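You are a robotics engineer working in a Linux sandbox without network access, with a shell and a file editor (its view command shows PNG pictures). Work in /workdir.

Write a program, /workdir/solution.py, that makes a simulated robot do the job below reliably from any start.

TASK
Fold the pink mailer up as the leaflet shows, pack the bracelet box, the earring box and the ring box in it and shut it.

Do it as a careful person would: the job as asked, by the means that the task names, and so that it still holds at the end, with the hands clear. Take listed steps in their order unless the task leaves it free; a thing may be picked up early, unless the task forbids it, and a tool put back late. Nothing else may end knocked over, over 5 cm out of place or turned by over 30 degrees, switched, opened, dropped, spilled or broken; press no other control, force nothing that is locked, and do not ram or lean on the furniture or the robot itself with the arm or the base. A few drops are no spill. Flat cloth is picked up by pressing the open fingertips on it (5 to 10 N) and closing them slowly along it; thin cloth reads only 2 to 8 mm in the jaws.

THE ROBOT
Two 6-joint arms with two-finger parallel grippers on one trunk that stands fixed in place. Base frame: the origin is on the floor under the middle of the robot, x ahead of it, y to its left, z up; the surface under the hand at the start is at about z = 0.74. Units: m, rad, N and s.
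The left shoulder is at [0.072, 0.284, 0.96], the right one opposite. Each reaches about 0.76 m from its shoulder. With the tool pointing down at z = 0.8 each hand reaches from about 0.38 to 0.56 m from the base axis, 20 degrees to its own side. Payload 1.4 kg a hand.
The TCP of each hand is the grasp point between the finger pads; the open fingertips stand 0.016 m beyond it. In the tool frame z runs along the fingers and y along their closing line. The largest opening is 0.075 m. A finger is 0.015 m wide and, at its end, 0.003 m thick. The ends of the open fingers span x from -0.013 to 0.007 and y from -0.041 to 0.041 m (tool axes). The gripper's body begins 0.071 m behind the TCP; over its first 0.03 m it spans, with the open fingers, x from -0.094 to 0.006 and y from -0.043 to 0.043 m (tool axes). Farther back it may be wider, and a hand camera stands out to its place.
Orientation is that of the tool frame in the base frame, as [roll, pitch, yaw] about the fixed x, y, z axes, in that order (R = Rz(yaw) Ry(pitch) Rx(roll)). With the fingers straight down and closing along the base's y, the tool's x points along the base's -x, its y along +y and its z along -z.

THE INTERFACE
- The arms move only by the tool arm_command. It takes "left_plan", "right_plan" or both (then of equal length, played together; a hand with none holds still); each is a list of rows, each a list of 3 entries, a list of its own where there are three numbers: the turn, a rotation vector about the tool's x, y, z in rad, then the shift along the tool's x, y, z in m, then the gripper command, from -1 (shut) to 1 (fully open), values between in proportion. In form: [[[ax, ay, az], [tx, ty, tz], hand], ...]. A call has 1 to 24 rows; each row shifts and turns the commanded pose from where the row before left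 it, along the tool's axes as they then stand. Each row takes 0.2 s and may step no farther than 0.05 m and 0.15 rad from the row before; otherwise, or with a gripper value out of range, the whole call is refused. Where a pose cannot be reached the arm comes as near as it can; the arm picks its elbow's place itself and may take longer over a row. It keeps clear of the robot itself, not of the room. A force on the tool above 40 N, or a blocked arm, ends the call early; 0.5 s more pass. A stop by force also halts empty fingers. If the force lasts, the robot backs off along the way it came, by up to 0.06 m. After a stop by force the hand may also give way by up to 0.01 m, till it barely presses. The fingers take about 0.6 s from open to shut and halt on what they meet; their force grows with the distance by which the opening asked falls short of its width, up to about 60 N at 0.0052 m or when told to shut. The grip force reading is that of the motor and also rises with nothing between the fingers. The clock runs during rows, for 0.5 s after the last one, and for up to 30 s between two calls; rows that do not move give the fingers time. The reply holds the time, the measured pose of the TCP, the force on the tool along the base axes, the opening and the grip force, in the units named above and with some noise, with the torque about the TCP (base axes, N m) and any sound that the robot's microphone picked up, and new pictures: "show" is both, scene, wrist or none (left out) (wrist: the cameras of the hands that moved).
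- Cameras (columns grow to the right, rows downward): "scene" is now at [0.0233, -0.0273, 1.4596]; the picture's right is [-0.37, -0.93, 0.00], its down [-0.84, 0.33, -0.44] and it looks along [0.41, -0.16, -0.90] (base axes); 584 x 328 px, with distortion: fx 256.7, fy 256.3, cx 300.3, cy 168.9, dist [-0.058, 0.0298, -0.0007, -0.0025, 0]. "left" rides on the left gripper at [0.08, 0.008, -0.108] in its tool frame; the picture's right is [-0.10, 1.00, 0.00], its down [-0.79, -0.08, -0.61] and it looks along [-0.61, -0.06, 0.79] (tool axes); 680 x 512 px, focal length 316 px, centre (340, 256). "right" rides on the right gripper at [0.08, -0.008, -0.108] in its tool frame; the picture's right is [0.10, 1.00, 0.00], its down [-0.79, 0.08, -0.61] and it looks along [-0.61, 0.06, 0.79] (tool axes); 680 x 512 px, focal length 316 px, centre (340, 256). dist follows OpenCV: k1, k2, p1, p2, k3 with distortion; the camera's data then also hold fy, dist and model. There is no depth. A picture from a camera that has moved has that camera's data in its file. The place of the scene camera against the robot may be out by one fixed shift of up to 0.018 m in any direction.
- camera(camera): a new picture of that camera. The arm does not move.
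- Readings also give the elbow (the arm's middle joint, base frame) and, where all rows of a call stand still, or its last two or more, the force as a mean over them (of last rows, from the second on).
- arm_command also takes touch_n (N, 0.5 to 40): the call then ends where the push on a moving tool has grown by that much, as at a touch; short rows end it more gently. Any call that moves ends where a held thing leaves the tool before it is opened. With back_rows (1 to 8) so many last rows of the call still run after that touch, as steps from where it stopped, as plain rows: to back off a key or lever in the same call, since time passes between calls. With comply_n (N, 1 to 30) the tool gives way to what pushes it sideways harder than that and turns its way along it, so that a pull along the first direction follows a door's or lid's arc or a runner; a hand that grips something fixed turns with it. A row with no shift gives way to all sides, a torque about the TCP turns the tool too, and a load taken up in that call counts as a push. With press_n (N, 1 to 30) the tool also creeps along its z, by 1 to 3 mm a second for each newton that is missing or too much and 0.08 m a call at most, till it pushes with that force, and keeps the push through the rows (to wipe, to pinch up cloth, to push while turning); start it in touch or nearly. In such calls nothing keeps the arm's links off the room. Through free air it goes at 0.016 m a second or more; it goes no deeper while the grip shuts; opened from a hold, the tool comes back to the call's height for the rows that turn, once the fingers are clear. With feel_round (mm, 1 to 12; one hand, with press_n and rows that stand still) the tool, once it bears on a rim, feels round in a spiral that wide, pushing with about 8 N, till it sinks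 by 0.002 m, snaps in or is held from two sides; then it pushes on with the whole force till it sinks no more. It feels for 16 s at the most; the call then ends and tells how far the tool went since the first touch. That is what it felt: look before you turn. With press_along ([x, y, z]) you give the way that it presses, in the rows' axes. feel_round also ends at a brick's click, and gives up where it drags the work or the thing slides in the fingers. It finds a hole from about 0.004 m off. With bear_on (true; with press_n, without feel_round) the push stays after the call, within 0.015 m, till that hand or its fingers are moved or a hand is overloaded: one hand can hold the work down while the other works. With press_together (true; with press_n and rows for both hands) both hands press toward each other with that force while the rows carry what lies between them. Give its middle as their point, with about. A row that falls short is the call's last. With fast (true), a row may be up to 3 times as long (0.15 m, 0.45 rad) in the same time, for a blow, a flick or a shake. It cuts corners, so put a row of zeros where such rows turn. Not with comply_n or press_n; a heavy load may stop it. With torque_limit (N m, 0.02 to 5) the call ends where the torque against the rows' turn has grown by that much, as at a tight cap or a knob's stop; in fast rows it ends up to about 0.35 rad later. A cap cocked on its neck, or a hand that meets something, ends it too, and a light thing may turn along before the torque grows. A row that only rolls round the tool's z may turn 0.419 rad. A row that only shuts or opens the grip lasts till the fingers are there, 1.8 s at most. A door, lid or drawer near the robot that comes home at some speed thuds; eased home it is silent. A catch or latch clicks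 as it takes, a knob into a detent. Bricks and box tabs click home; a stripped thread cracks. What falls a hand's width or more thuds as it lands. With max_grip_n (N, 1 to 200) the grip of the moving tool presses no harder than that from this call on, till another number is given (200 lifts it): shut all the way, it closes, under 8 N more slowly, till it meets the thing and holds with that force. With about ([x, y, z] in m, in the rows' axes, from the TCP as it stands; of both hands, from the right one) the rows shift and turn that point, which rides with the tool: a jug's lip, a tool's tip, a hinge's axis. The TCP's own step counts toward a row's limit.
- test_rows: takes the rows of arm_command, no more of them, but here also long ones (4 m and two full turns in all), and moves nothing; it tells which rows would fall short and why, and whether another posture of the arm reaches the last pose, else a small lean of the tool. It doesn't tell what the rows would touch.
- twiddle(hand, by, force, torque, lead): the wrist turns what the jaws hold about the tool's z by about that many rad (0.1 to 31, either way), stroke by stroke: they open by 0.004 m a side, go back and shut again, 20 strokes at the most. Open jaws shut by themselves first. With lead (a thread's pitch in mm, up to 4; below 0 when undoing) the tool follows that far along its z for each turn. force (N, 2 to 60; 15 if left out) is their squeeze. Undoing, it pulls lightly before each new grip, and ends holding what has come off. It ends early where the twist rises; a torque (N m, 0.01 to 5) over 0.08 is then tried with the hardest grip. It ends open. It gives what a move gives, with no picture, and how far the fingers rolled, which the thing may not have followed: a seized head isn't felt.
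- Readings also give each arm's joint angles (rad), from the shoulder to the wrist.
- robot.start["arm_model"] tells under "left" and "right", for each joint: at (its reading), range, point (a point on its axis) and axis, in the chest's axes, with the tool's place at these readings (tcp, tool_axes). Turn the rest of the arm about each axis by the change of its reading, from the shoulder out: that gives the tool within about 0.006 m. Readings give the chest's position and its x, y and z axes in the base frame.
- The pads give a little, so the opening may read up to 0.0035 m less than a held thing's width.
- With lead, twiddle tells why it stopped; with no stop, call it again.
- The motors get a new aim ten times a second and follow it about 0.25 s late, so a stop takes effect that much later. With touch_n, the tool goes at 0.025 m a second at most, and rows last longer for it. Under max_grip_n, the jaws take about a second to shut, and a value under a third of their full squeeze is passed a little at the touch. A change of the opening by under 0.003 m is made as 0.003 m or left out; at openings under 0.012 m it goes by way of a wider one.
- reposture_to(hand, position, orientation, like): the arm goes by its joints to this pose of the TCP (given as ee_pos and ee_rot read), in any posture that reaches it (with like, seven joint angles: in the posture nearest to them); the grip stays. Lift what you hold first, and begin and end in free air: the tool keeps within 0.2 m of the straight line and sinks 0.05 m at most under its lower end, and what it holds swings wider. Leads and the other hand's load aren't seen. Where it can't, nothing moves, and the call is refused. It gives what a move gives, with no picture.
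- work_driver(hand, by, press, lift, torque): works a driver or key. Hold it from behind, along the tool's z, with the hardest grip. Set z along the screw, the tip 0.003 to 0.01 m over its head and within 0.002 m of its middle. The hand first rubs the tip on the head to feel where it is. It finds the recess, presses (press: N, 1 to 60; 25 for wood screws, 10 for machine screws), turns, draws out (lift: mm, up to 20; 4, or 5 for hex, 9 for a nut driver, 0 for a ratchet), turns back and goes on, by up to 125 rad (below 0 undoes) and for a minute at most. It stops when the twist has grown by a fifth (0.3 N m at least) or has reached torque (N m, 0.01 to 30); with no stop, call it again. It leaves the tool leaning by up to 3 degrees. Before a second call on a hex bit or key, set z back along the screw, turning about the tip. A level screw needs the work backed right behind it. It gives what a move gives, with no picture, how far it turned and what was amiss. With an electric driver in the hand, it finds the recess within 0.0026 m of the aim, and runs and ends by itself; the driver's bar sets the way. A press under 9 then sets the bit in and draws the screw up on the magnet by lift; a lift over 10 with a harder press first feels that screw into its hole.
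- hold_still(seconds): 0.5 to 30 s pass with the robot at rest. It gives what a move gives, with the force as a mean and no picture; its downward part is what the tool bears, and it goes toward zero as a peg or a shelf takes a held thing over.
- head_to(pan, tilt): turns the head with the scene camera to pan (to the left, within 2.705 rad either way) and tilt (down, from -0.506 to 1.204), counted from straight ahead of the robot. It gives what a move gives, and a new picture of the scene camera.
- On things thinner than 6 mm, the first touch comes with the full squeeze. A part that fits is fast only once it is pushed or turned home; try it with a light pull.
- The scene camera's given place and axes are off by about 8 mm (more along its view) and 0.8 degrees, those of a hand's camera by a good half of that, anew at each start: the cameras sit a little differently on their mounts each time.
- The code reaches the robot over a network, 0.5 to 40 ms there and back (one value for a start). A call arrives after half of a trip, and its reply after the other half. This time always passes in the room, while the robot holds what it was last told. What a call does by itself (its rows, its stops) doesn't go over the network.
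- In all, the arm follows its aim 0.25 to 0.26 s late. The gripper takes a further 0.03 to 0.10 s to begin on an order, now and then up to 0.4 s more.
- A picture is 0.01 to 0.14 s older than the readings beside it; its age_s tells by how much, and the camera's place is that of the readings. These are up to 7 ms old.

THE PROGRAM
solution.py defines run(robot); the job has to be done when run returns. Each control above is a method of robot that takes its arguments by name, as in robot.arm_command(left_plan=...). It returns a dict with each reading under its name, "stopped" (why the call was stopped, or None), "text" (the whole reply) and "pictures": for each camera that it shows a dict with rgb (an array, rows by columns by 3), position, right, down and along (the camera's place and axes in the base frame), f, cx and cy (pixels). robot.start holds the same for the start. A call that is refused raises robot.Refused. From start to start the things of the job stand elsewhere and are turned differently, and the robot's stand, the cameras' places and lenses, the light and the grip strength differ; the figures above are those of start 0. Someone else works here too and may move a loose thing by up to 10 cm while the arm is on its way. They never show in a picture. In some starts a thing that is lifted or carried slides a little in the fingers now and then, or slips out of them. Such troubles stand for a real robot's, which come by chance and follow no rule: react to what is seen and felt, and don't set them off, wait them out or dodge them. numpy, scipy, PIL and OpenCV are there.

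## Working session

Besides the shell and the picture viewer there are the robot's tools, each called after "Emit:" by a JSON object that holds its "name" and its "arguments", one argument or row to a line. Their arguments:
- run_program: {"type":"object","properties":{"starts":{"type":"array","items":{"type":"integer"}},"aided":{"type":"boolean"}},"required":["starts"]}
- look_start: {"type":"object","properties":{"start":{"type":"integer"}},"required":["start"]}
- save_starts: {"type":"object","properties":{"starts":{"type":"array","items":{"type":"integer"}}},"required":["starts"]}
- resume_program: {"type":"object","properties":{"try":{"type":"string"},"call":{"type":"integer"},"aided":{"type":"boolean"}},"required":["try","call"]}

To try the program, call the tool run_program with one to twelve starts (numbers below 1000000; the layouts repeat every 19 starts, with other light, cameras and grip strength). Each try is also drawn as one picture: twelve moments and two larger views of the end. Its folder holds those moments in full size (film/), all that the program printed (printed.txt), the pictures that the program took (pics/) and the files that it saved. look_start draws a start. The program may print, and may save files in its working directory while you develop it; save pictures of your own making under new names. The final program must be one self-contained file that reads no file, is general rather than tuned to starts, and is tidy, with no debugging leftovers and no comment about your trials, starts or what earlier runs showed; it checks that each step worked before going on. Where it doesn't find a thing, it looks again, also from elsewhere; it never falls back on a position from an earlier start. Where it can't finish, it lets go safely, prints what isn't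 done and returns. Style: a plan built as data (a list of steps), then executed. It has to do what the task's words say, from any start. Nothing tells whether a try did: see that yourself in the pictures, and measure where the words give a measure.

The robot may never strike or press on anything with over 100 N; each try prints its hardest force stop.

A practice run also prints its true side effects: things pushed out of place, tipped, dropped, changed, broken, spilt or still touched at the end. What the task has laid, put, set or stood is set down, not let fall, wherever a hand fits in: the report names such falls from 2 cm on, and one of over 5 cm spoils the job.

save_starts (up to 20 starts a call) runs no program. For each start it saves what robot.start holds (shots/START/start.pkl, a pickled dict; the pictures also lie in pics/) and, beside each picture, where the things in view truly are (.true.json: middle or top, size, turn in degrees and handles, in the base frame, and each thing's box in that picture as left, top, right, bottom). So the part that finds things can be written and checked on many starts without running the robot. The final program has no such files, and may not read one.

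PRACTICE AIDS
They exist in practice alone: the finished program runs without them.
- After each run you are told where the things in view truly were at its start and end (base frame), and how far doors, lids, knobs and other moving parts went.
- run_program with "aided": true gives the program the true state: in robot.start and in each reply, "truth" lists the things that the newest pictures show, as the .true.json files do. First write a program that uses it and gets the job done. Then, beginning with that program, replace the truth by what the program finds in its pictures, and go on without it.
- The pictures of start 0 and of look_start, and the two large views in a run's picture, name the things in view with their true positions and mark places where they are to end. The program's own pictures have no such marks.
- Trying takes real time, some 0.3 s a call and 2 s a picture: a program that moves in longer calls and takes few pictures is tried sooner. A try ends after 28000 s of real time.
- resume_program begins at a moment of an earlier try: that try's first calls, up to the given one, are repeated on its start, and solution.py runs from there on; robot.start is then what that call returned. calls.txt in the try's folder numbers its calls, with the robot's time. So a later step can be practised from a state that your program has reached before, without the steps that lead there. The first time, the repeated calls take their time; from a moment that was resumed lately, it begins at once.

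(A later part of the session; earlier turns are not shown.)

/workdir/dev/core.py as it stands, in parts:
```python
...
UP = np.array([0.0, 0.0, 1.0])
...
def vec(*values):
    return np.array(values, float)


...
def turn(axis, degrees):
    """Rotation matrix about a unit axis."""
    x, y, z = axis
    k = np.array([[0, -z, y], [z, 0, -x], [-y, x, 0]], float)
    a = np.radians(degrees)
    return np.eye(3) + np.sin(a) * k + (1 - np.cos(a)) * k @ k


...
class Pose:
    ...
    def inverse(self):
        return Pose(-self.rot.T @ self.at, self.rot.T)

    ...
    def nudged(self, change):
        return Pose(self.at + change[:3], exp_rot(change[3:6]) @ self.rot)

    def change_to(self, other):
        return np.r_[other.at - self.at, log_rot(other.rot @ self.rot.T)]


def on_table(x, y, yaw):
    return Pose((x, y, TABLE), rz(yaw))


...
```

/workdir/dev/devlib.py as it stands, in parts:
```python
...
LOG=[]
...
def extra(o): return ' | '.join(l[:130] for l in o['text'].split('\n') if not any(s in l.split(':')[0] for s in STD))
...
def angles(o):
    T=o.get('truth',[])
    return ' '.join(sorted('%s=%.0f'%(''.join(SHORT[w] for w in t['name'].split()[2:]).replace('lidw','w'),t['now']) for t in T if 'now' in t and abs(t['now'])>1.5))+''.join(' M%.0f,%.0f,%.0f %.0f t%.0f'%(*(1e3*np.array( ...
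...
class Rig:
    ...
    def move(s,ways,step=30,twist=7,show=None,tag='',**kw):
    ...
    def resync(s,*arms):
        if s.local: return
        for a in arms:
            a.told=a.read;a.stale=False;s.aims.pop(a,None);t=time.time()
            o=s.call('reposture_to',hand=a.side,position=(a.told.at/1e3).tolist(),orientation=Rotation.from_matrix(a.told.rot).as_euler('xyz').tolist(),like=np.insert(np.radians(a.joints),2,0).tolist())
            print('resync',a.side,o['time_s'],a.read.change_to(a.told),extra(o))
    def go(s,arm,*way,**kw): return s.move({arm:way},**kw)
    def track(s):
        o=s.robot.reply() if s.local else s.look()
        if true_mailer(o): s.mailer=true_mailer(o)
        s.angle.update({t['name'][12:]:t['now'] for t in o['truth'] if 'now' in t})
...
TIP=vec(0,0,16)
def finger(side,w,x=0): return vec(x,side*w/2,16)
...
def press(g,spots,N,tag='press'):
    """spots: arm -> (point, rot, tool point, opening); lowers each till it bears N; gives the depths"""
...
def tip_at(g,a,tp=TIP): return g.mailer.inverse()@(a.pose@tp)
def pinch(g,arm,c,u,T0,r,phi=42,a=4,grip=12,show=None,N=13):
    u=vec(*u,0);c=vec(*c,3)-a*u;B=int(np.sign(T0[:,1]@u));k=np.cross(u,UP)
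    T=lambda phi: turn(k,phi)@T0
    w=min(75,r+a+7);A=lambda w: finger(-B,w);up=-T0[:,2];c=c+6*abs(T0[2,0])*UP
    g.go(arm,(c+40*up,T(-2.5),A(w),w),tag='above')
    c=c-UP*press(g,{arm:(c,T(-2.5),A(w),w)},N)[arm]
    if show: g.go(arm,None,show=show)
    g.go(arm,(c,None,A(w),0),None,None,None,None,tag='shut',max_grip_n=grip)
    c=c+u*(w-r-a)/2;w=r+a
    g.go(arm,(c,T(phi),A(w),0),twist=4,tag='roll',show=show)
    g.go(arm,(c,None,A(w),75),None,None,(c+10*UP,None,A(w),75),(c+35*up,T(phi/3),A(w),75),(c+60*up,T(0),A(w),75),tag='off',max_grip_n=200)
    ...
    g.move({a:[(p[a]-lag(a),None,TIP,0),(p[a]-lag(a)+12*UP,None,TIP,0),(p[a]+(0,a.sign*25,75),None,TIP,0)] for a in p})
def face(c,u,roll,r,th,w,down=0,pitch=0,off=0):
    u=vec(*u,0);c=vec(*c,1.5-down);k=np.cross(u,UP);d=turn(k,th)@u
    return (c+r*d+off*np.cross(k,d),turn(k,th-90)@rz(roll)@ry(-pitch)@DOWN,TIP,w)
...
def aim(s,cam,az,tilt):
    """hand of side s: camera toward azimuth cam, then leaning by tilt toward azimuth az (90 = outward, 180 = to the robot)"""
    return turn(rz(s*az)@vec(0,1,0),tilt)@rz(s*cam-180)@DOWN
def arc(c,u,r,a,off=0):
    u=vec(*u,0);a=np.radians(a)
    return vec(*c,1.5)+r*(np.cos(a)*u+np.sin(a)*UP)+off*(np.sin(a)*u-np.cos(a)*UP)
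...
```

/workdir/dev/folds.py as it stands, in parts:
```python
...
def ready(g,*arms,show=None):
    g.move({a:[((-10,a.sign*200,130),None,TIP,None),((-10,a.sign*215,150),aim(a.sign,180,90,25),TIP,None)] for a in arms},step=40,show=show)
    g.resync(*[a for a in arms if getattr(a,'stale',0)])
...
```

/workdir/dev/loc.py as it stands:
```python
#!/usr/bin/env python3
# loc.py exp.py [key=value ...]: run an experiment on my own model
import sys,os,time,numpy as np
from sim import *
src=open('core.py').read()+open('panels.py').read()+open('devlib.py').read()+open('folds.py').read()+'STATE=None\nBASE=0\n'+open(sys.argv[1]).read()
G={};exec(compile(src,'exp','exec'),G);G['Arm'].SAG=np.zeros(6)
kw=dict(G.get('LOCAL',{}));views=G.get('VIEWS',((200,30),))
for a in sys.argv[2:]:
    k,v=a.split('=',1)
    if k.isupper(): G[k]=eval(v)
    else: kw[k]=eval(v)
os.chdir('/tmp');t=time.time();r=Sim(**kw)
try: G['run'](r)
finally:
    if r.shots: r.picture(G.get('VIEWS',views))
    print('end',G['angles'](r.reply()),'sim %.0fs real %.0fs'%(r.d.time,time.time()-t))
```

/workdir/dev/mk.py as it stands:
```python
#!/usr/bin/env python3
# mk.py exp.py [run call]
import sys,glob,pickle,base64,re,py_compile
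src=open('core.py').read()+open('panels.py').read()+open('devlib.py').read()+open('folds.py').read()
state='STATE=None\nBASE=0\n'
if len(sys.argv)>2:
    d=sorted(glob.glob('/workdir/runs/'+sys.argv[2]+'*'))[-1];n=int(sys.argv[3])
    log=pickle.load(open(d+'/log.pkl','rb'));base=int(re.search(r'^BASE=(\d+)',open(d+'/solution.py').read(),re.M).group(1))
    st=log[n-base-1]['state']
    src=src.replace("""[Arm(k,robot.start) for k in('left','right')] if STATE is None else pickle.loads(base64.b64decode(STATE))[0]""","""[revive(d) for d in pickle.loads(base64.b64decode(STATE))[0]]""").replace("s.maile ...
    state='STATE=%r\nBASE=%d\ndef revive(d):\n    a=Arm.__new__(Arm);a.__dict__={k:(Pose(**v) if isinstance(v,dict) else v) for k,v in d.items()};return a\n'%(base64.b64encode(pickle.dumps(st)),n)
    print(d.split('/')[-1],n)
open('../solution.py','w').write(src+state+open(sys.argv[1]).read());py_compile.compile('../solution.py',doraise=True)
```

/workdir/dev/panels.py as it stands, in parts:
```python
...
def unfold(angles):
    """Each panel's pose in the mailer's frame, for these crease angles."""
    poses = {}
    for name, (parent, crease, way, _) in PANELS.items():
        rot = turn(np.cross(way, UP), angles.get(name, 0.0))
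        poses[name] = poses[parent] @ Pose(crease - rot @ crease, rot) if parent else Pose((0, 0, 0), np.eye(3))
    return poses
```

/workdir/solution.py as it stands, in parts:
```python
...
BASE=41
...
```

View /tmp/a.png

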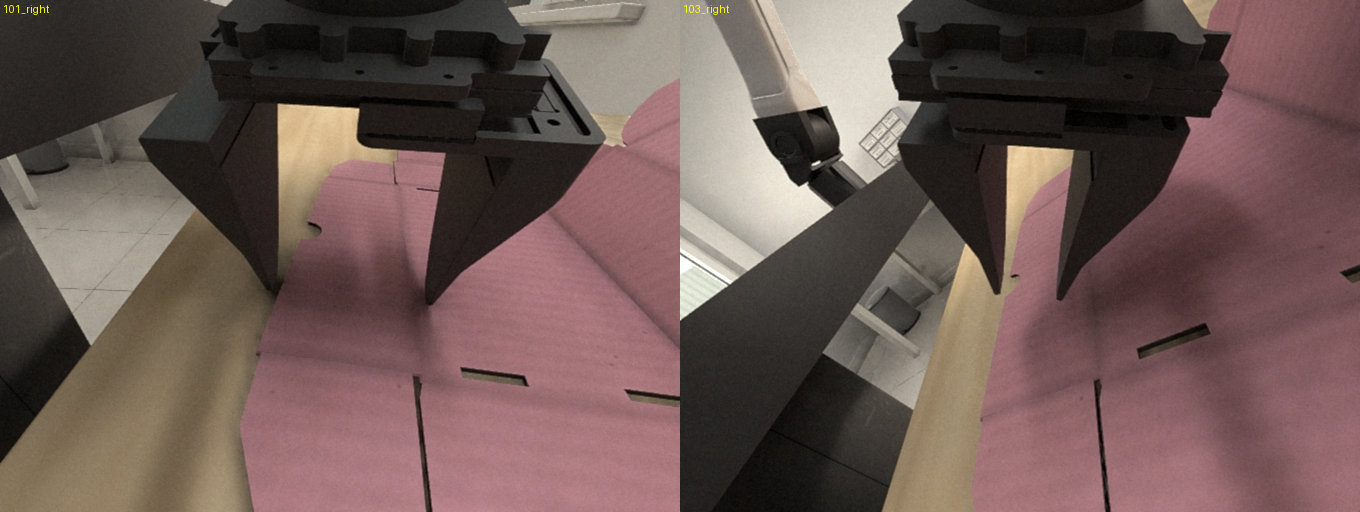

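```bash
cd /workdir/dev; python - <<'E'
s=open('devlib.py').read()
a=s.index('def pinch(');b=s.index('def face(')
s=s[:a]+'''def pinch(g,arm,c,u,T0,r,phi=42,a=5,grip=8,show=None,N=20,lean=-1.2):
    u=vec(*u,0);c=vec(*c,3)-a*u;B=int(np.sign(T0[:,1]@u));k=np.cross(u,UP)
    T=lambda phi: turn(k,phi)@T0
    w=min(75,r+a+6);A=lambda w: finger(-B,w);up=-T0[:,2];c=c+6*abs(T0[2,0])*UP;c0=c
    def say(tag):
        p,q=tip_at(g,arm,finger(-B,arm.width))-c0,tip_at(g,arm,finger(B,arm.width))-c0
        print('  ',len(LOG)+BASE,tag,'A %.1f z%.1f B %.1f z%.1f w-r %.1f F %.0f %.0f'%(p@u-a,p[2],q@u-a-r,q[2],arm.width-r,g.mailer.rot.T@arm.force@u,arm.force[2]),'tq %.2f'%(g.mailer.rot@k@LOG[-1].get(arm.side+'_torque',vec(0,0,0))),'grip %.0f'%LOG[-1][arm.side+'_grip_force'])
    g.go(arm,(c+40*up,T(lean),A(w),w),tag='above')
    c=c-UP*press(g,{arm:(c,T(lean),A(w),w)},N)[arm];say('press')
    if show: g.go(arm,None,show=show)
    g.go(arm,(c,None,A(w),0),tag='shut',max_grip_n=grip);g.go(arm,None,None,None);say('shut')
    ok=arm.width>r-1
    if ok:
        c=c+u*(w-r-a)/2;w=r+a
        g.go(arm,(c,T(phi),A(w),0),twist=4,tag='roll',show=show);say('roll')
    else: phi=0
    g.go(arm,(c,None,A(w),75),None,None,(c+12*UP,None,A(w),75),(c+35*up,T(phi/3),A(w),75),(c+60*up,T(0),A(w),75),tag='off',max_grip_n=200)
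def drag(g,x,y,yaw=0,N=3):
    up=g.angle.get('back wall',0)>20;T=lambda a: aim(a.sign,100,100,28);M0=g.mailer;X=-22 if up else np.clip(385-(M0.at[0]+x)/2,-30,85);M1=on_table(x,y,yaw);D=M0.change_to(M1);n=int(np.ceil(max(np.linalg.norm(D[:3])/6,abs(D[5])/2.5,1)))
    p={a:vec(X,a.sign*(72 if X>-10 else 105),7) for a in g.arms}
    say=lambda tag:print('  ',len(LOG)+BASE,tag,*[x for a in p for x in(tip_at(g,a)-p[a],g.mailer.rot.T@a.force)],extra(LOG[-1]))
    g.move({a:[(p[a]+55*UP,T(a),TIP,0),(p[a]+3*UP,T(a),TIP,0)] for a in p})
    g.move({a:[None]*6 for a in p},press_n=N);first={a:tip_at(g,a)-p[a] for a in p};say('down')
    P=[M0.inverse()@M0.nudged(D*i/n) for i in range(1,n+1)]
    g.move({a:[(q@p[a]+3*UP,q.rot@T(a),TIP,0) for q in P] for a in p},tag='drag',press_n=N);g.mailer=M1;say('drag')
    lag=lambda a:(p[a]+first[a]-tip_at(g,a))*(1,1,0)
    g.move({a:[(p[a]+3*UP+np.clip(lag(a),-20,20),None,TIP,0)] for a in p},step=4,tag='more',press_n=N);say('more')
    g.move({a:[(p[a]+3*UP-lag(a),None,TIP,0),(p[a]-lag(a)+20*UP,None,TIP,0),(p[a]+(0,a.sign*25,85),None,TIP,0)] for a in p});g.resync(*p)

'''+s[b:]
s=s.replace("            print('resync',a.side,o['time_s'],a.read.change_to(a.told),extra(o))\n","")
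open('devlib.py','w').write(s)
E
cat > e19.py <<'E'
def run(robot):
    g=Rig(robot);L,R=g.arms;g.track();g.quiet=True
    ready(g,L,R)
    for goal in((340,-30,15),(330,10,-12),(395,0,0)) if 0 else ((340,-20,10),(330,10,-12),(390,0,-5)):
        drag(g,*goal);print('goal',goal);g.track()
    ready(g,L,R);g.track()
    pinch(g,R,(-56.6,-45),(-1,0),aim(-1,90,90,18),60.2);ready(g,R);g.track()
    for P in(R,L):
        pinch(g,P,(0,P.sign*161),(0,P.sign),aim(P.sign,180,180,10),57.8);ready(g,P);g.track()
    pinch(g,L,(184,81.7),(0,1),aim(1,180,180,10),51.6);ready(g,L);g.track()
E
./mk.py e19.py 009 15
```

```text
009_start13 15
```

Emit:
{"name": "resume_program", "arguments": {
  "try": "009_start13",
  "call": 15,
  "aided": true
}}

```text
start 13: the program ran to its end; ended at 171 s after 73 calls; force stops 2, the hardest at 45 N; side effects: none; picture: runs/034_start13/film.png
truly, at the start (base frame, m): pink mailer middle [0.421, 0.005, 0.741], turned -97.0 degrees; bracelet box middle [0.419, -0.299, 0.749], turned 132.0 degrees; pink mailer inside top [0.425, 0.005, 0.743], turned -97.0 degrees; earring box middle [0.318, -0.262, 0.749], turned -94.0 degrees; ring box middle [0.395, 0.36, 0.75], turned -80.0 degrees; pink mailer left front ear middle [0.35, 0.129, 0.741], turned to -0.0 degrees (shut 90.0, open 0.0); pink mailer right wall top middle [0.403, -0.152, 0.741], turned to 0.0 degrees (shut 90.0, open 0.0); pink mailer right inner wall middle [0.399, -0.185, 0.741], turned to 0.0 degrees (shut 90.0, open 0.0); pink mailer right outer wall middle [0.407, -0.118, 0.741], turned to -0.0 degrees (shut 90.0, open 0.0); pink mailer right front ear middle [0.323, -0.099, 0.741], turned to -0.0 degrees (shut 90.0, open 0.0); pink mailer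 front wall middle [0.335, 0.015, 0.741], turned to 0.0 degrees (shut 90.0, open 0.0); pink mailer left outer wall middle [0.436, 0.128, 0.741], turned to -0.0 degrees (shut 90.0, open 0.0); pink mailer left wall top middle [0.44, 0.162, 0.741], turned to 0.0 degrees (shut 90.0, open 0.0); pink mailer right back ear middle [0.493, -0.119, 0.741], turned to 0.0 degrees (shut 90.0, open 0.0); pink mailer left inner wall middle [0.444, 0.195, 0.741], turned to 0.0 degrees (shut 90.0, open 0.0); pink mailer left back ear middle [0.52, 0.109, 0.741], turned to 0.0 degrees (shut 90.0, open 0.0)
truly, at the end (base frame, m): pink mailer middle [0.353, 0.004, 0.742], turned -96.0 degrees; bracelet box middle [0.419, -0.299, 0.749], turned 132.0 degrees; pink mailer inside top [0.357, 0.004, 0.743], turned -96.0 degrees; earring box middle [0.318, -0.262, 0.749], turned -94.0 degrees; ring box middle [0.395, 0.36, 0.75], turned -80.0 degrees; pink mailer right inner wall middle [0.335, -0.186, 0.746], turned to 8.9 degrees (shut 90.0, open 0.0); pink mailer left inner wall middle [0.371, 0.194, 0.747], turned to 11.0 degrees (shut 90.0, open 0.0); pink mailer right wall top middle [0.338, -0.153, 0.742], turned to 0.2 degrees (shut 90.0, open 0.0); pink mailer left wall top middle [0.368, 0.161, 0.742], turned to -1.0 degrees (shut 90.0, open 0.0); pink mailer right outer wall middle [0.341, -0.119, 0.742], turned to -0.0 degrees (shut 90.0, open 0.0); pink mailer left outer wall middle [0.365, 0.128, 0.742], turned to 0.1 degrees (shut 90.0, open 0.0); pink mailer right front ear middle [0.257, -0.102, 0.744], turned to 0.0 degrees (shut 90.0, open 0.0); pink mailer left front ear middle [0.279, 0.127, 0.744], turned to 0.0 degrees (shut 90.0, open 0.0); pink mailer right back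 ear middle [0.427, -0.118, 0.742], turned to 0.0 degrees (shut 90.0, open 0.0); pink mailer left back ear middle [0.449, 0.11, 0.742], turned to 0.4 degrees (shut 90.0, open 0.0); pink mailer left lid wing middle [0.535, 0.091, 0.744], turned to 6.2 degrees (shut 90.0, open 0.0)
truly, parts that move: pink mailer left front ear turns from 90 (shut) to 0 (open) degrees: -0 at the start, -0 to -0 on the way, 0 at the end; pink mailer right wall top turns from 90 (shut) to 0 (open) degrees: 0 at the start, 0 to 1 on the way, 0.2 at the end; pink mailer right inner wall turns from 90 (shut) to 0 (open) degrees: 0 at the start, -0.2 to 10.3 on the way, 8.9 at the end; pink mailer right outer wall turns from 90 (shut) to 0 (open) degrees: -0 at the start, -0.2 to 0.2 on the way, -0 at the end; pink mailer right front ear turns from 90 (shut) to 0 (open) degrees: -0 at the start, -0 to -0 on the way, 0 at the end; pink mailer front wall turns from 90 (shut) to 0 (open) degrees: 0 at the start, 0 to 5.1 on the way, 5.1 at the end; pink mailer left outer wall turns from 90 (shut) to 0 (open) degrees: -0 at the start, -0.1 to 0.2 on the way, 0.1 at the end; pink mailer left wall top turns from 90 (shut) to 0 (open) degrees: 0 at the start, -1.5 to 0.6 on the way, -1 at the end
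look  M377,-9,742 -2 t0
   27 down [ 0.   1.1 -2.9] [-7.   2.6  7.2] [-0.3  0.  -2.7] [-2.5 -1.2  7.5] 
   28 drag [24.6 -4.8 -3.3] [1.2 1.1 7.1] [23.3  9.4 -1.9] [ 4.9 -0.8  5.1] 
   29 more [ 9.4 -3.  -3. ] [5.4 1.8 6.5] [ 3.8  7.3 -2.1] [ 5.4 -0.8  6.7] 
goal (330, 10, -12)
33 look  M355,-1,741 -5 t0
   35 down [-0.6  0.2 -2.6] [-4.1  2.1  5.1] [ 0.4 -1.1 -2. ] [-2.1 -0.6  8.4] 
   36 drag [-2.6 -1.4 -2.2] [-6.6  1.1  1.5] [ 0.3  1.1 -1. ] [-3.8 -1.7  2.1] 
   37 more [-1.5 -1.1 -2.7] [-5.9  0.6  5.2] [ 0.4 -0.7 -1.7] [ 1.1 -0.   2.3] 
goal (390, 0, -5)
41 look  M361,-1,742 -5 t0
43 look  M361,-1,742 -5 t0
47 press 1 r d7.2 F23 z-2.0
   47 press A -5.4 z-2.0 B 5.4 z-3.7 w-r 10.9 F 5 24 tq -0.73 grip 0
   49 shut A -3.9 z-1.5 B 0.9 z-3.4 w-r 4.9 F 2 21 tq -0.29 grip 12
   50 roll A 6.6 z1.9 B -23.0 z29.3 w-r -19.1 F 4 1 tq 0.01 grip 0
53 look  M358,-1,742 -6 t0
57 press 1 r d8.7 F18 z-2.8
   57 press A -7.1 z-2.8 B 4.1 z-4.8 w-r 11.2 F 1 21 tq -0.05 grip 0
   59 shut A -4.7 z-2.8 B 1.6 z-4.8 w-r 6.4 F 1 19 tq 0.06 grip 9
   60 roll A 6.3 z1.7 B -19.7 z30.9 w-r -14.6 F 1 3 tq 0.04 grip 0
63 look Ri=9 M355,-4,742 -5 t0
68 press 2 l d10.1 F20 z-3.9
   68 press A -6.6 z-3.9 B 4.5 z-5.8 w-r 11.2 F 1 22 tq 0.20 grip 0
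   70 shut A -4.3 z-3.8 B 2.3 z-5.7 w-r 6.7 F 1 22 tq 0.02 grip 10
   71 roll A 7.3 z-0.2 B -14.8 z33.6 w-r -8.6 F 3 6 tq -0.09 grip 0
74 look Li=11 Ri=9 M352,1,742 -6 t0
81 press 4 l d19.4 F15 z-5.9
   81 press A -7.7 z-5.9 B 3.7 z-7.9 w-r 11.4 F 1 16 tq 0.03 grip 0
   83 shut A -2.2 z-6.6 B -0.2 z-8.4 w-r 2.1 F 4 16 tq -0.25 grip 10
   IK miss left 2 [ 27.4  88.5   9.6  74.  103.9  17.9]
   IK miss left 12 [ 28.7  88.8   9.6  75.7 107.6  19. ]
   IK miss left 18 [ 29.9  89.    9.6  77.1 111.3  20.1]
   IK miss left 25 [ 31.1  89.4   9.6  78.5 114.8  21.2]
   IK miss left 32 [ 32.2  89.9   9.6  80.1 118.3  22.5]
   IK miss left 39 [ 33.3  90.4   9.6  81.7 121.6  23.8]
   IK miss left 46 [ 34.3  91.    9.6  83.5 124.9  25.3]
   IK miss left 53 [ 35.3  91.7   9.6  85.4 128.1  26.9]
84 roll l(204,71,15) e(20,-8,30) F(-30,11,-3) w52  stopped in row 8 (left hand): the force on the tool passed its limit at 45 N (the readings are from after the stop); the commanded 
   84 roll A -8.1 z11.5 B -10.6 z28.3 w-r 0.3 F 11 -3 tq 0.04 grip 0
85 off l(202,78,13) e(28,-2,-30) F(-1,0,-5) w52  stopped in row 1 (left hand): the force on the tool passed its limit at 40 N (the readings are from after the stop); the commanded 
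88 look Li=11 Lw=6 Ri=9 M353,4,742 -6 t0
```

```bash
cd /workdir/dev; python - <<'E'
s=open('devlib.py').read()
s=s.replace("""        g.go(arm,(c,T(phi),A(w),0),twist=4,tag='roll',show=show);say('roll')
""","""        for f in np.linspace(0,phi,STEPS+1)[1:]:
            g.go(arm,(c,T(f),A(w),0),twist=TWIST,tag='roll',show=show);say('roll %d %s'%(f,angles(LOG[-1]).split('M')[0] if show else ''))
            if arm.width<r-6: phi=f;break
""").replace("def pinch(","STEPS,TWIST=1,4\ndef pinch(")
open('devlib.py','w').write(s)
E
cat > e19.py <<'E'
STEPS=6
def run(robot):
    g=Rig(robot);L,R=g.arms;g.track();g.quiet=True
    pinch(g,R,(-56.6,-45),(-1,0),aim(-1,90,90,18),60.2,grip=14,N=22,a=6,show='wrist');ready(g,R);g.track()
    P=R;pinch(g,P,(0,P.sign*161),(0,P.sign),aim(P.sign,180,180,0),57.8,grip=8,show='wrist');ready(g,P);g.track()
    P=L;pinch(g,P,(0,P.sign*161),(0,P.sign),aim(P.sign,180,180,0),57.8,grip=14,N=22,show='wrist');ready(g,P);g.track()
E
./mk.py e19.py 034 43
```

```text
034_start13 43
```

Emit:
{"name": "resume_program", "arguments": {
  "try": "034_start13",
  "call": 43,
  "aided": true
}}

```text
start 13: the program ran to its end; ended at 162 s after 48 calls; force stops 1, the hardest at 40 N; side effects: none; picture: runs/035_start13/film.png
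truly, at the start (base frame, m): pink mailer middle [0.421, 0.005, 0.741], turned -97.0 degrees; bracelet box middle [0.419, -0.299, 0.749], turned 132.0 degrees; pink mailer inside top [0.425, 0.005, 0.743], turned -97.0 degrees; earring box middle [0.318, -0.262, 0.749], turned -94.0 degrees; ring box middle [0.395, 0.36, 0.75], turned -80.0 degrees; pink mailer left front ear middle [0.35, 0.129, 0.741], turned to -0.0 degrees (shut 90.0, open 0.0); pink mailer right wall top middle [0.403, -0.152, 0.741], turned to 0.0 degrees (shut 90.0, open 0.0); pink mailer right inner wall middle [0.399, -0.185, 0.741], turned to 0.0 degrees (shut 90.0, open 0.0); pink mailer right outer wall middle [0.407, -0.118, 0.741], turned to -0.0 degrees (shut 90.0, open 0.0); pink mailer right front ear middle [0.323, -0.099, 0.741], turned to -0.0 degrees (shut 90.0, open 0.0); pink mailer front wall middle [0.335, 0.015, 0.741], turned to 0.0 degrees (shut 90.0, open 0.0); pink mailer left outer wall middle [0.436, 0.128, 0.741], turned to -0.0 degrees (shut 90.0, open 0.0); pink mailer left wall top middle [0.44, 0.162, 0.741], turned to 0.0 degrees (shut 90.0, open 0.0); pink mailer right back ear middle [0.493, -0.119, 0.741], turned to 0.0 degrees (shut 90.0, open 0.0); pink mailer left inner wall middle [0.444, 0.195, 0.741], turned to 0.0 degrees (shut 90.0, open 0.0); pink mailer left back ear middle [0.52, 0.109, 0.741], turned to 0.0 degrees (shut 90.0, open 0.0)
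truly, at the end (base frame, m): pink mailer middle [0.364, -0.004, 0.742], turned -95.0 degrees; bracelet box middle [0.419, -0.299, 0.749], turned 132.0 degrees; pink mailer inside top [0.368, -0.004, 0.743], turned -95.0 degrees; earring box middle [0.318, -0.262, 0.749], turned -94.0 degrees; ring box middle [0.395, 0.36, 0.75], turned -80.0 degrees; pink mailer left inner wall middle [0.382, 0.185, 0.75], turned to 16.9 degrees (shut 90.0, open 0.0); pink mailer right inner wall middle [0.346, -0.194, 0.745], turned to 6.7 degrees (shut 90.0, open 0.0); pink mailer right wall top middle [0.349, -0.161, 0.742], turned to 0.1 degrees (shut 90.0, open 0.0); pink mailer left wall top middle [0.379, 0.153, 0.742], turned to -1.0 degrees (shut 90.0, open 0.0); pink mailer right outer wall middle [0.353, -0.127, 0.742], turned to 0.0 degrees (shut 90.0, open 0.0); pink mailer left outer wall middle [0.376, 0.12, 0.742], turned to 0.1 degrees (shut 90.0, open 0.0); pink mailer left front ear middle [0.29, 0.119, 0.742], turned to 0.1 degrees (shut 90.0, open 0.0); pink mailer right front ear middle [0.268, -0.11, 0.742], turned to 0.1 degrees (shut 90.0, open 0.0); pink mailer right back ear middle [0.439, -0.126, 0.742], turned to 0.0 degrees (shut 90.0, open 0.0); pink mailer left back ear middle [0.46, 0.102, 0.742], turned to 0.2 degrees (shut 90.0, open 0.0); pink mailer right lid wing middle [0.527, -0.124, 0.742], turned to 0.0 degrees (shut 90.0, open 0.0)
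truly, parts that move: pink mailer left front ear turns from 90 (shut) to 0 (open) degrees: -0 at the start, -0 to 0.1 on the way, 0.1 at the end; pink mailer right wall top turns from 90 (shut) to 0 (open) degrees: 0 at the start, 0 to 7.5 on the way, 0.1 at the end; pink mailer right inner wall turns from 90 (shut) to 0 (open) degrees: 0 at the start, 0 to 23 on the way, 6.7 at the end; pink mailer right outer wall turns from 90 (shut) to 0 (open) degrees: -0 at the start, -0.2 to 0.2 on the way, 0 at the end; pink mailer right front ear turns from 90 (shut) to 0 (open) degrees: -0 at the start, -0 to 0.1 on the way, 0.1 at the end; pink mailer front wall turns from 90 (shut) to 0 (open) degrees: 0 at the start, 0 to 1.7 on the way, 0 at the end; pink mailer left outer wall turns from 90 (shut) to 0 (open) degrees: -0 at the start, -0.2 to 0.3 on the way, 0.1 at the end; pink mailer left wall top turns from 90 (shut) to 0 (open) degrees: 0 at the start, -1 to 3.7 on the way, -1 at the end
44 look  M361,-1,742 -5 t0
48 press 1 r d8.0 F23 z-1.8
   48 press A -5.9 z-1.8 B 5.9 z-3.7 w-r 11.8 F 5 26 tq -0.58 grip 0
50 shut r(-48,-45,5) e(2,0,8) F(-1,0,7) w67  stopped in row 1 (right hand): the force on the tool passed its limit at 40 N (the readings are from after the stop); the commande 
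   51 shut A 6.8 z-0.1 B -2.1 z-0.9 w-r -8.9 F 1 10 tq -0.18 grip 8
55 look  M369,-1,742 -5 t0
61 press 3 r d11.8 F20 z-3.5
   61 press A -6.5 z-3.5 B 4.7 z-5.5 w-r 11.2 F 3 22 tq -0.33 grip 0
   64 shut A -5.6 z-3.5 B 3.2 z-5.5 w-r 8.8 F 2 23 tq -0.20 grip 5
   65 roll 7 Ri=4 Rt=4  A -5.8 z-3.1 B -0.0 z3.4 w-r 6.1 F 4 21 tq -0.77 grip 6
   66 roll 14 Ri=7 Rt=7  A -5.9 z-3.0 B -1.6 z10.9 w-r 5.8 F 2 21 tq -0.76 grip 5
   67 roll 21 Ri=16 Rt=7  A -3.8 z-2.5 B -4.2 z18.7 w-r 3.4 F -1 21 tq -0.74 grip 9
   68 roll 28 Ri=23 Rt=8  A -2.1 z-1.9 B -6.3 z26.4 w-r 2.8 F -2 18 tq -0.70 grip 7
   69 roll 35 Ri=7  A 4.2 z-0.4 B -15.7 z26.1 w-r -11.6 F -4 12 tq -0.20 grip 0
72 look Ri=7 M367,-6,742 -5 t0
78 press 3 l d14.3 F21 z-4.8
   78 press A -6.2 z-4.8 B 4.3 z-6.9 w-r 10.6 F -0 23 tq 0.10 grip 0
   81 shut A -2.4 z-4.9 B 1.0 z-6.9 w-r 3.4 F 3 23 tq -0.30 grip 11
   82 roll 7 Li=7 Ri=7  A -2.8 z-4.3 B 0.3 z1.8 w-r 3.4 F 2 23 tq -0.66 grip 10
   83 roll 14 Li=13 Lt=4 Ri=7  A -2.8 z-3.6 B -1.3 z10.1 w-r 3.1 F 2 22 tq -0.62 grip 8
   84 roll 21 Li=23 Ri=7  A 3.0 z-2.6 B -3.4 z17.5 w-r -2.6 F -1 19 tq -0.37 grip 17
   85 roll 28 Li=30 Ri=7  A 3.1 z-2.2 B -6.2 z24.2 w-r -2.6 F -0 18 tq -0.49 grip 16
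   86 roll 35 Li=38 Ri=7  A 3.4 z-1.8 B -9.6 z30.4 w-r -2.6 F -3 17 tq -0.47 grip 15
   87 roll 42 Li=44 Ri=7  A 3.6 z-0.6 B -14.0 z36.8 w-r -2.9 F -1 15 tq -0.40 grip 14
91 look Li=17 Ri=7 M364,-4,742 -5 t0
```

```bash
cd /workdir/dev; python - <<'E'
s=open('devlib.py').read()
a=s.index('def drag(');b=s.index('def face(')
s=s[:a]+'''def drag(g,x,y,yaw=0,N=1):
    up=g.angle.get('back wall',0)>20;T=lambda a: aim(a.sign,100,100,25);M0=g.mailer;M1=on_table(x,y,yaw);D=M0.change_to(M1);n=int(np.ceil(max(np.linalg.norm(D[:3])/10+abs(D[5])/4,1)))
    P=[M0.inverse()@M0.nudged(D*i/n) for i in range(n+1)];p={};gap={}
    for a in g.arms:
        c=vec(0,a.sign*145,0);e=-1 if up or (P[1]@c-c)[0]*n>8 else 1
        p[a]=vec(e*60.5,a.sign*149,8);gap[a]=vec(e*8,a.sign*7,0)
    say=lambda tag:print('  ',len(LOG)+BASE,tag,*[x for a in p for x in(tip_at(g,a)-p[a],g.mailer.rot.T@a.force)],extra(LOG[-1]))
    g.move({a:[(p[a]+gap[a]+55*UP,T(a),TIP,0),(p[a]+gap[a],T(a),TIP,0)] for a in p})
    g.move({a:[None]*5+[(q@p[a],q.rot@T(a),TIP,0) for q in P] for a in p},tag='drag',press_n=N,step=11);g.mailer=M1;say('drag')
    lag=lambda a:(p[a]-tip_at(g,a))*(1,1,0)
    g.move({a:[(p[a]+np.clip(lag(a),-20,20),None,TIP,0)] for a in p},step=5,tag='more',press_n=N);say('more')
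    g.move({a:[(p[a]-lag(a),None,TIP,0),(p[a]-lag(a)+gap[a]/2+20*UP,None,TIP,0),(p[a]+gap[a]+(0,a.sign*25,85),None,TIP,0)] for a in p});g.resync(*p)

'''+s[b:]
s=s.replace("""        for f in np.linspace(0,phi,STEPS+1)[1:]:
            g.go(arm,(c,T(f),A(w),0),twist=TWIST,tag='roll',show=show)""","""        for f,F in STAGES:
            g.go(arm,(c-f/20*UP,T(f),A(w),0),twist=TWIST,tag='roll',show=show,max_grip_n=F)""").replace("STEPS,TWIST=1,4","STAGES,TWIST=((14,8),(45,17)),5").replace("N=20,lean","N=18,lean")
open('devlib.py','w').write(s)
E
cat > e19.py <<'E'
def run(robot):
    global STAGES
    g=Rig(robot);L,R=g.arms;g.track();g.quiet=True
    for goal in((340,-40,20),(330,10,-12),(390,0,0)):
        drag(g,*goal);print('goal',goal);g.track()
    ready(g,L,R);g.track()
    STAGES=((14,8),(24,17),(34,17),(45,17))
    pinch(g,R,(-56.6,-45),(-1,0),aim(-1,90,90,18),60.2,show='wrist');ready(g,R);g.track()
    STAGES=((14,8),(45,17))
    for P in(R,L):
        pinch(g,P,(0,P.sign*161),(0,P.sign),aim(P.sign,180,180,0),57.8,show='wrist');ready(g,P);g.track()
E
./mk.py e19.py 034 43
```

```text
034_start13 43
```

Emit:
{"name": "resume_program", "arguments": {
  "try": "034_start13",
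  "call": 43,
  "aided": true
}}

```text
start 13: the program ran to its end; ended at 189 s after 62 calls; force stops 0; side effects: none; picture: runs/036_start13/film.png
truly, at the start (base frame, m): pink mailer middle [0.421, 0.005, 0.741], turned -97.0 degrees; bracelet box middle [0.419, -0.299, 0.749], turned 132.0 degrees; pink mailer inside top [0.425, 0.005, 0.743], turned -97.0 degrees; earring box middle [0.318, -0.262, 0.749], turned -94.0 degrees; ring box middle [0.395, 0.36, 0.75], turned -80.0 degrees; pink mailer left front ear middle [0.35, 0.129, 0.741], turned to -0.0 degrees (shut 90.0, open 0.0); pink mailer right wall top middle [0.403, -0.152, 0.741], turned to 0.0 degrees (shut 90.0, open 0.0); pink mailer right inner wall middle [0.399, -0.185, 0.741], turned to 0.0 degrees (shut 90.0, open 0.0); pink mailer right outer wall middle [0.407, -0.118, 0.741], turned to -0.0 degrees (shut 90.0, open 0.0); pink mailer right front ear middle [0.323, -0.099, 0.741], turned to -0.0 degrees (shut 90.0, open 0.0); pink mailer front wall middle [0.335, 0.015, 0.741], turned to 0.0 degrees (shut 90.0, open 0.0); pink mailer left outer wall middle [0.436, 0.128, 0.741], turned to -0.0 degrees (shut 90.0, open 0.0); pink mailer left wall top middle [0.44, 0.162, 0.741], turned to 0.0 degrees (shut 90.0, open 0.0); pink mailer right back ear middle [0.493, -0.119, 0.741], turned to 0.0 degrees (shut 90.0, open 0.0); pink mailer left inner wall middle [0.444, 0.195, 0.741], turned to 0.0 degrees (shut 90.0, open 0.0); pink mailer left back ear middle [0.52, 0.109, 0.741], turned to 0.0 degrees (shut 90.0, open 0.0)
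truly, at the end (base frame, m): pink mailer middle [0.357, 0.0, 0.742], turned -91.0 degrees; bracelet box middle [0.419, -0.299, 0.749], turned 132.0 degrees; pink mailer inside top [0.361, 0.0, 0.743], turned -91.0 degrees; earring box middle [0.318, -0.271, 0.749], turned -106.0 degrees; ring box middle [0.395, 0.36, 0.75], turned -80.0 degrees; pink mailer right inner wall middle [0.352, -0.19, 0.75], turned to 16.4 degrees (shut 90.0, open 0.0); pink mailer left inner wall middle [0.361, 0.19, 0.749], turned to 16.5 degrees (shut 90.0, open 0.0); pink mailer right wall top middle [0.353, -0.158, 0.742], turned to -0.9 degrees (shut 90.0, open 0.0); pink mailer left wall top middle [0.36, 0.158, 0.742], turned to -1.1 degrees (shut 90.0, open 0.0); pink mailer right outer wall middle [0.354, -0.124, 0.742], turned to 0.1 degrees (shut 90.0, open 0.0); pink mailer left outer wall middle [0.36, 0.124, 0.742], turned to 0.1 degrees (shut 90.0, open 0.0); pink mailer left front ear middle [0.274, 0.117, 0.743], turned to 0.0 degrees (shut 90.0, open 0.0); pink mailer right front ear middle [0.269, -0.113, 0.743], turned to 0.0 degrees (shut 90.0, open 0.0); pink mailer right back ear middle [0.44, -0.117, 0.742], turned to 0.2 degrees (shut 90.0, open 0.0); pink mailer left back ear middle [0.445, 0.113, 0.742], turned to 0.2 degrees (shut 90.0, open 0.0); pink mailer right lid wing middle [0.528, -0.108, 0.742], turned to 0.0 degrees (shut 90.0, open 0.0)
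truly, parts that move: pink mailer left front ear turns from 90 (shut) to 0 (open) degrees: -0 at the start, -0 to -0 on the way, 0 at the end; pink mailer right wall top turns from 90 (shut) to 0 (open) degrees: 0 at the start, -0.9 to 8.2 on the way, -0.9 at the end; pink mailer right inner wall turns from 90 (shut) to 0 (open) degrees: 0 at the start, 0 to 47.9 on the way, 16.4 at the end; pink mailer right outer wall turns from 90 (shut) to 0 (open) degrees: -0 at the start, -0.1 to 0.7 on the way, 0.1 at the end; pink mailer right front ear turns from 90 (shut) to 0 (open) degrees: -0 at the start, -0 to -0 on the way, 0 at the end; pink mailer front wall turns from 90 (shut) to 0 (open) degrees: 0 at the start, 0 to 16.4 on the way, 3 at the end; pink mailer left outer wall turns from 90 (shut) to 0 (open) degrees: -0 at the start, -0.2 to 0.1 on the way, 0.1 at the end; pink mailer left wall top turns from 90 (shut) to 0 (open) degrees: 0 at the start, -1.1 to 5.4 on the way, -1.1 at the end
44 look  M361,-1,742 -5 t0
   46 drag [11.7 -7.5 -3. ] [ 4.6 -2.1  2.5] [-0.4  0.2 -5.7] [-3.3  1.6  2.4] 
   47 more [ 2.  -3.8 -2.9] [ 3.8 -3.   2.1] [-0.4 -0.  -6.3] [-3.9  1.9  5.2] 
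goal (340, -40, 20)
51 look  M352,-24,742 12 t0
   53 drag [-0.2  0.  -6. ] [-1.  -1.3  1.2] [14.   7.1 -3.2] [4.  0.9 2. ] 
   54 more [-0.3  0.3 -6.2] [-0.8 -1.5  3.8] [ 2.2  3.4 -3.3] [5.6 0.1 2.1] 
goal (330, 10, -12)
58 look  M339,0,742 -6 t0
   60 drag [-5.8 -0.4 -3.3] [-4.2  0.4  3.3] [-0.5  0.7 -2.3] [-3.4 -1.5  1.9] 
   61 more [ 0.7 -0.4 -3.3] [-4.7  0.6  2. ] [-0.6  0.1 -2.8] [-3.7 -0.5  3.7] 
goal (390, 0, 0)
65 look  M365,0,742 -1 t0
67 look  M365,0,742 -1 t0
71 press 1 r d6.6 F19 z-1.7
   71 press A -4.7 z-1.7 B 6.1 z-3.5 w-r 10.9 F 6 21 tq -0.62 grip 0
   74 shut A -3.1 z-1.4 B 0.9 z-3.5 w-r 4.0 F 3 20 tq -0.17 grip 11
   75 roll 14 f=16  A -3.8 z-1.2 B -2.0 z13.1 w-r 3.4 F 5 16 tq -0.71 grip 6
   76 roll 24 f=3  A 4.5 z-0.9 B -10.0 z19.5 w-r -10.1 F -2 7 tq -0.15 grip 0
79 look  M364,0,742 -1 t0
84 press 2 r d10.3 F16 z-3.1
   84 press A -7.0 z-3.1 B 3.9 z-5.2 w-r 10.9 F 3 17 tq -0.48 grip 0
   87 shut A -4.9 z-3.3 B 1.4 z-5.4 w-r 6.4 F 2 17 tq -0.16 grip 9
   88 roll 14 Ri=8 Rt=8 f=3  A -5.3 z-2.6 B -1.1 z11.6 w-r 5.8 F 1 19 tq -0.69 grip 6
   89 roll 45 Ri=48 Rt=2 f=3  A 9.8 z5.4 B -15.3 z40.5 w-r -9.8 F -0 11 tq -0.34 grip 9
92 look Ri=16 M360,-2,742 -1 t0
97 press 2 l d11.0 F16 z-3.7
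   97 press A -5.6 z-3.8 B 5.0 z-5.9 w-r 10.6 F 2 18 tq -0.13 grip 0
   100 shut A -2.8 z-3.7 B 1.4 z-5.8 w-r 4.3 F 1 19 tq 0.01 grip 6
   101 roll 14 Li=11 Lt=5 Ri=16 f=3  A -3.3 z-3.4 B -0.9 z10.5 w-r 4.0 F 3 19 tq -0.58 grip 5
   102 roll 45 Li=47 Lt=3 Ri=16 f=3  A 7.2 z2.9 B -15.7 z40.1 w-r -6.8 F -1 12 tq -0.27 grip 9
105 look Li=16 Ri=16 M357,0,742 -1 t0
```

```bash
cd /workdir/dev; python - <<'E'
s=open('devlib.py').read()
a=s.index('def drag(');b=s.index('def face(')
s=s[:a]+'''def carry(g,P,x,y,yaw,show=None):
    s=P.sign;n=P.side;i0=g.angle.get(n+' inner wall',16);M0=g.mailer;M1=on_table(x,y,yaw);D=M0.change_to(M1);R=aim(s,180,90,50);low=finger(-s,30)
    edge=arc((0,s*161),(0,s),57.8,i0);d=(40-i0)/3
    hold=unfold({n+' outer wall':d,n+' wall top':d,n+' inner wall':i0+d})[n+' inner wall']@(0,s*200,1.5)
    if (R@low)[2]>(R@TIP)[2]: low=finger(s,30)
    p=vec(0,edge[1],7)
    g.go(P,(p+(0,s*25,50),R,low,30),(p+(0,s*12,0),R,low,30),tag='at')
    g.go(P,(p-(0,s*7,0),R,low,30),(hold,R,TIP,30),step=8,tag='in',show=show)
    g.go(P,(hold,R,TIP,0),None,max_grip_n=30,tag='grip',show=show)
    k=int(np.ceil(np.linalg.norm(D[:3])/15+abs(D[5])/5))
    g.go(P,*[(q@hold,q.rot@R,TIP,0) for q in(M0.inverse()@M0.nudged(D*i/k) for i in range(1,k+1))],tag='carry',show=show);g.mailer=M1
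    g.go(P,(hold,R,TIP,30),(p-(0,s*5,0),R,low,30),(p+(0,s*14,0),R,low,30),(p+(0,s*25,60),R,low,30),max_grip_n=200,step=12,tag='off')

'''+s[b:]
s=s.replace("g.go(arm,(c-f/20*UP,T(f),A(w),0),twist=TWIST,tag='roll',show=show,max_grip_n=F)","g.go(arm,(c,T(f),A(w),0),twist=TWIST,tag='roll',show=show,max_grip_n=F,press_n=PN)").replace("STAGES,TWIST=((14,8),(45,17)),5","STAGES,TWIST,PN=((14,8),(42,13)),4,17")
s=s.replace("(c+60*up,T(0),A(w),75),tag='off',max_grip_n=200)","(c+60*up,T(0),A(w),75),tag='off',max_grip_n=200);g.resync(arm)")
open('devlib.py','w').write(s)
E
cat > e19.py <<'E'
LOCAL=dict(mailer=(357,0,-1),rest={'right inner wall':16,'left inner wall':16});VIEWS=((180,10),)
def run(robot):
    global STAGES
    g=Rig(robot);L,R=g.arms;g.track()
    carry(g,R,330,30,-20,show='wrist');g.track();ready(g,R)
    carry(g,L,390,0,0);g.track();ready(g,L)
    g.quiet=True;g.track()
    STAGES=((14,8),(22,12),(30,13),(40,13))
    pinch(g,R,(-56.6,-45),(-1,0),aim(-1,90,90,18),60.2,show='wrist');ready(g,R);g.track()
E
./loc.py e19.py | ./flt 200 | head -13; ./mk.py e19.py 036 105
```

```text
1 at r(0,-230,7) e(0,-1,0) F(0,-1,1) w30 Li=16 Ri=16 M357,0,740 -1 t0 
2 in r(2,-192,36) e(2,-2,-1) F(3,-2,-2) w30 Li=16 Ri=19 Ro=5 Rt=3 M357,3,740 -1 t0 Rm0~riw:0
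3 grip r(1,-190,37) e(1,0,0) F(3,-2,-2) w3 Li=16 Ri=26 Ro=4 Rt=9 M357,6,740 -1 t0 Rm0~riw:21 Rp0~riw:14
4 carry r(-88,-150,37) e(1,0,0) F(3,-2,-5) w3 Li=16 Ri=26 Ro=4 Rt=9 M331,37,740 -20 t0 Rcam~KEEP:44 Rm0~riw:19 Rp0~riw:15
5 off r(-2,-241,66) e(-2,0,-1) F(1,2,-5) w30 Li=16 Ri=16 M331,37,740 -20 t0 Rcam~KEEP:55 Rm0~riw:0
6 r(-10,-215,150) e(0,0,0) F(-3,-3,0) w30 Li=16 Ri=16 M331,37,740 -20 t0 
7 at l(0,229,7) e(0,1,0) F(0,0,0) w30 Li=16 Ri=16 M331,37,740 -20 t0 
8 in l(0,192,36) e(0,2,-1) F(4,4,-2) w30 Li=19 Lo=4 Lt=3 Ri=16 M331,34,740 -20 t0 Lp0~liw:0
9 grip l(0,190,37) e(0,0,0) F(3,3,-1) w3 Li=26 Lo=4 Lt=10 Ri=16 M330,31,740 -19 t0 Lm0~liw:13 Lp0~liw:21
10 carry l(5,164,38) e(1,0,1) F(3,3,-1) w3 Li=27 Lo=3 Lt=10 Ri=16 b=2 M379,-7,742 -3 t2 Lm0~liw:15 Lp0~liw:15
11 off l(-1,240,66) e(-1,-1,-1) F(0,-1,-2) w30 Li=16 Ri=16 M379,-7,740 -3 t0 Lp0~liw:0
12 l(-10,215,149) e(0,0,-1) F(1,0,-1) w30 Li=16 Ri=16 M379,-7,740 -3 t0 
16 press 1 r d7.6 F16 z0.0
036_start13 105
```

```bash
cd /workdir/dev; sed -i 's/330,30,-20/345,25,-10/' e19.py; ./mk.py e19.py 036 105
```

```text
036_start13 105
```

Emit:
{"name": "resume_program", "arguments": {
  "try": "036_start13",
  "call": 105,
  "aided": true
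}}

```text
start 13: the program ran to its end; ended at 240 s after 29 calls; force stops 0; side effects: none; picture: runs/037_start13/film.png
truly, at the start (base frame, m): pink mailer middle [0.421, 0.005, 0.741], turned -97.0 degrees; bracelet box middle [0.419, -0.299, 0.749], turned 132.0 degrees; pink mailer inside top [0.425, 0.005, 0.743], turned -97.0 degrees; earring box middle [0.318, -0.262, 0.749], turned -94.0 degrees; ring box middle [0.395, 0.36, 0.75], turned -80.0 degrees; pink mailer left front ear middle [0.35, 0.129, 0.741], turned to -0.0 degrees (shut 90.0, open 0.0); pink mailer right wall top middle [0.403, -0.152, 0.741], turned to 0.0 degrees (shut 90.0, open 0.0); pink mailer right inner wall middle [0.399, -0.185, 0.741], turned to 0.0 degrees (shut 90.0, open 0.0); pink mailer right outer wall middle [0.407, -0.118, 0.741], turned to -0.0 degrees (shut 90.0, open 0.0); pink mailer right front ear middle [0.323, -0.099, 0.741], turned to -0.0 degrees (shut 90.0, open 0.0); pink mailer front wall middle [0.335, 0.015, 0.741], turned to 0.0 degrees (shut 90.0, open 0.0); pink mailer left outer wall middle [0.436, 0.128, 0.741], turned to -0.0 degrees (shut 90.0, open 0.0); pink mailer left wall top middle [0.44, 0.162, 0.741], turned to 0.0 degrees (shut 90.0, open 0.0); pink mailer right back ear middle [0.493, -0.119, 0.741], turned to 0.0 degrees (shut 90.0, open 0.0); pink mailer left inner wall middle [0.444, 0.195, 0.741], turned to 0.0 degrees (shut 90.0, open 0.0); pink mailer left back ear middle [0.52, 0.109, 0.741], turned to 0.0 degrees (shut 90.0, open 0.0)
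truly, at the end (base frame, m): pink mailer middle [0.388, -0.015, 0.742], turned -90.0 degrees; bracelet box middle [0.419, -0.299, 0.749], turned 132.0 degrees; pink mailer inside top [0.392, -0.015, 0.743], turned -90.0 degrees; earring box middle [0.318, -0.271, 0.749], turned -106.0 degrees; ring box middle [0.395, 0.36, 0.75], turned -80.0 degrees; pink mailer right inner wall middle [0.387, -0.204, 0.752], turned to 20.2 degrees (shut 90.0, open 0.0); pink mailer left inner wall middle [0.389, 0.175, 0.753], turned to 19.8 degrees (shut 90.0, open 0.0); pink mailer right wall top middle [0.388, -0.172, 0.742], turned to 0.8 degrees (shut 90.0, open 0.0); pink mailer left wall top middle [0.389, 0.143, 0.742], turned to 1.1 degrees (shut 90.0, open 0.0); pink mailer right outer wall middle [0.388, -0.139, 0.742], turned to 0.0 degrees (shut 90.0, open 0.0); pink mailer left outer wall middle [0.389, 0.109, 0.742], turned to 0.3 degrees (shut 90.0, open 0.0); pink mailer right front ear middle [0.302, -0.129, 0.745], turned to 0.4 degrees (shut 90.0, open 0.0); pink mailer left front ear middle [0.303, 0.101, 0.745], turned to 0.3 degrees (shut 90.0, open 0.0); pink mailer right back ear middle [0.473, -0.13, 0.742], turned to 0.5 degrees (shut 90.0, open 0.0); pink mailer left back ear middle [0.474, 0.1, 0.742], turned to 0.4 degrees (shut 90.0, open 0.0); pink mailer right lid wing middle [0.561, -0.12, 0.742], turned to 0.3 degrees (shut 90.0, open 0.0)
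truly, parts that move: pink mailer left front ear turns from 90 (shut) to 0 (open) degrees: -0 at the start, -0 to 0.3 on the way, 0.3 at the end; pink mailer right wall top turns from 90 (shut) to 0 (open) degrees: 0 at the start, -0.9 to 8.2 on the way, 0.8 at the end; pink mailer right inner wall turns from 90 (shut) to 0 (open) degrees: 0 at the start, 0 to 47.9 on the way, 20.2 at the end; pink mailer right outer wall turns from 90 (shut) to 0 (open) degrees: -0 at the start, -0.1 to 2.6 on the way, 0 at the end; pink mailer right front ear turns from 90 (shut) to 0 (open) degrees: -0 at the start, -0 to 0.4 on the way, 0.4 at the end; pink mailer front wall turns from 90 (shut) to 0 (open) degrees: 0 at the start, 0 to 19.2 on the way, 5.7 at the end; pink mailer left outer wall turns from 90 (shut) to 0 (open) degrees: -0 at the start, -0.2 to 3 on the way, 0.3 at the end; pink mailer left wall top turns from 90 (shut) to 0 (open) degrees: 0 at the start, -1.1 to 5.5 on the way, 1.1 at the end
106 look Li=16 Ri=16 M357,0,742 -1 t0
107 at r(0,-230,8) e(0,-1,1) F(0,0,2) w30   
108 in r(1,-190,35) e(1,0,-2) F(4,-2,-4) w30 Li=16 Ri=20 Ro=3 M359,6,743 -1 t1  
109 grip r(0,-189,37) e(0,1,0) F(-3,0,2) w2 Li=16 Ri=29 Ro=2 Rt=6 M358,16,742 -1 t0  
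110 carry r(-42,-162,37) e(0,1,0) F(3,-2,0) w2 Li=16 Ri=30 Ro=2 Rt=5 M347,41,741 -10 t0  
111 off r(-1,-241,65) e(-1,1,-2) F(1,1,-2) w30   
112 look Li=16 Ri=21 M347,41,741 -10 t0
113  r(-10,-214,150) e(0,1,0) F(-1,0,-1) w30   
114 at l(-1,230,8) e(-1,2,1) F(-2,-2,2) w30   
115 in l(-1,192,34) e(-1,2,-2) F(4,3,-2) w30   
116 grip l(0,191,36) e(0,1,0) F(-4,-2,1) w2   
117 carry l(15,155,36) e(-2,1,-1) F(3,3,-2) w2   
118 off l(0,240,66) e(0,-1,-1) F(3,1,-3) w30   
119 look Li=20 Ri=20 f=3 M389,-14,741 0 t0
120  l(-10,215,149) e(0,0,-1) F(-1,0,-4) w30   
121 look Li=20 Ri=20 f=3 M389,-14,741 0 t0
125 press 1 r d8.0 F20 z-2.1
   125 press A -5.5 z-2.2 B 5.1 z-3.8 w-r 10.6 F 6 21 tq -0.57 grip 0
   128 shut A -5.3 z-1.9 B 0.2 z-4.0 w-r 5.5 F 4 19 tq -0.20 grip 6
   129 roll 14 Li=20 Ri=20 f=19  A -3.3 z-2.3 B -2.5 z12.4 w-r 2.5 F 3 20 tq -0.79 grip 9
   130 roll 22 Li=20 Ri=20 f=6  A 1.9 z-1.0 B -13.1 z16.8 w-r -11.6 F -0 13 tq -0.19 grip 0
134 look Li=20 Ri=20 M388,-15,742 0 t0
```

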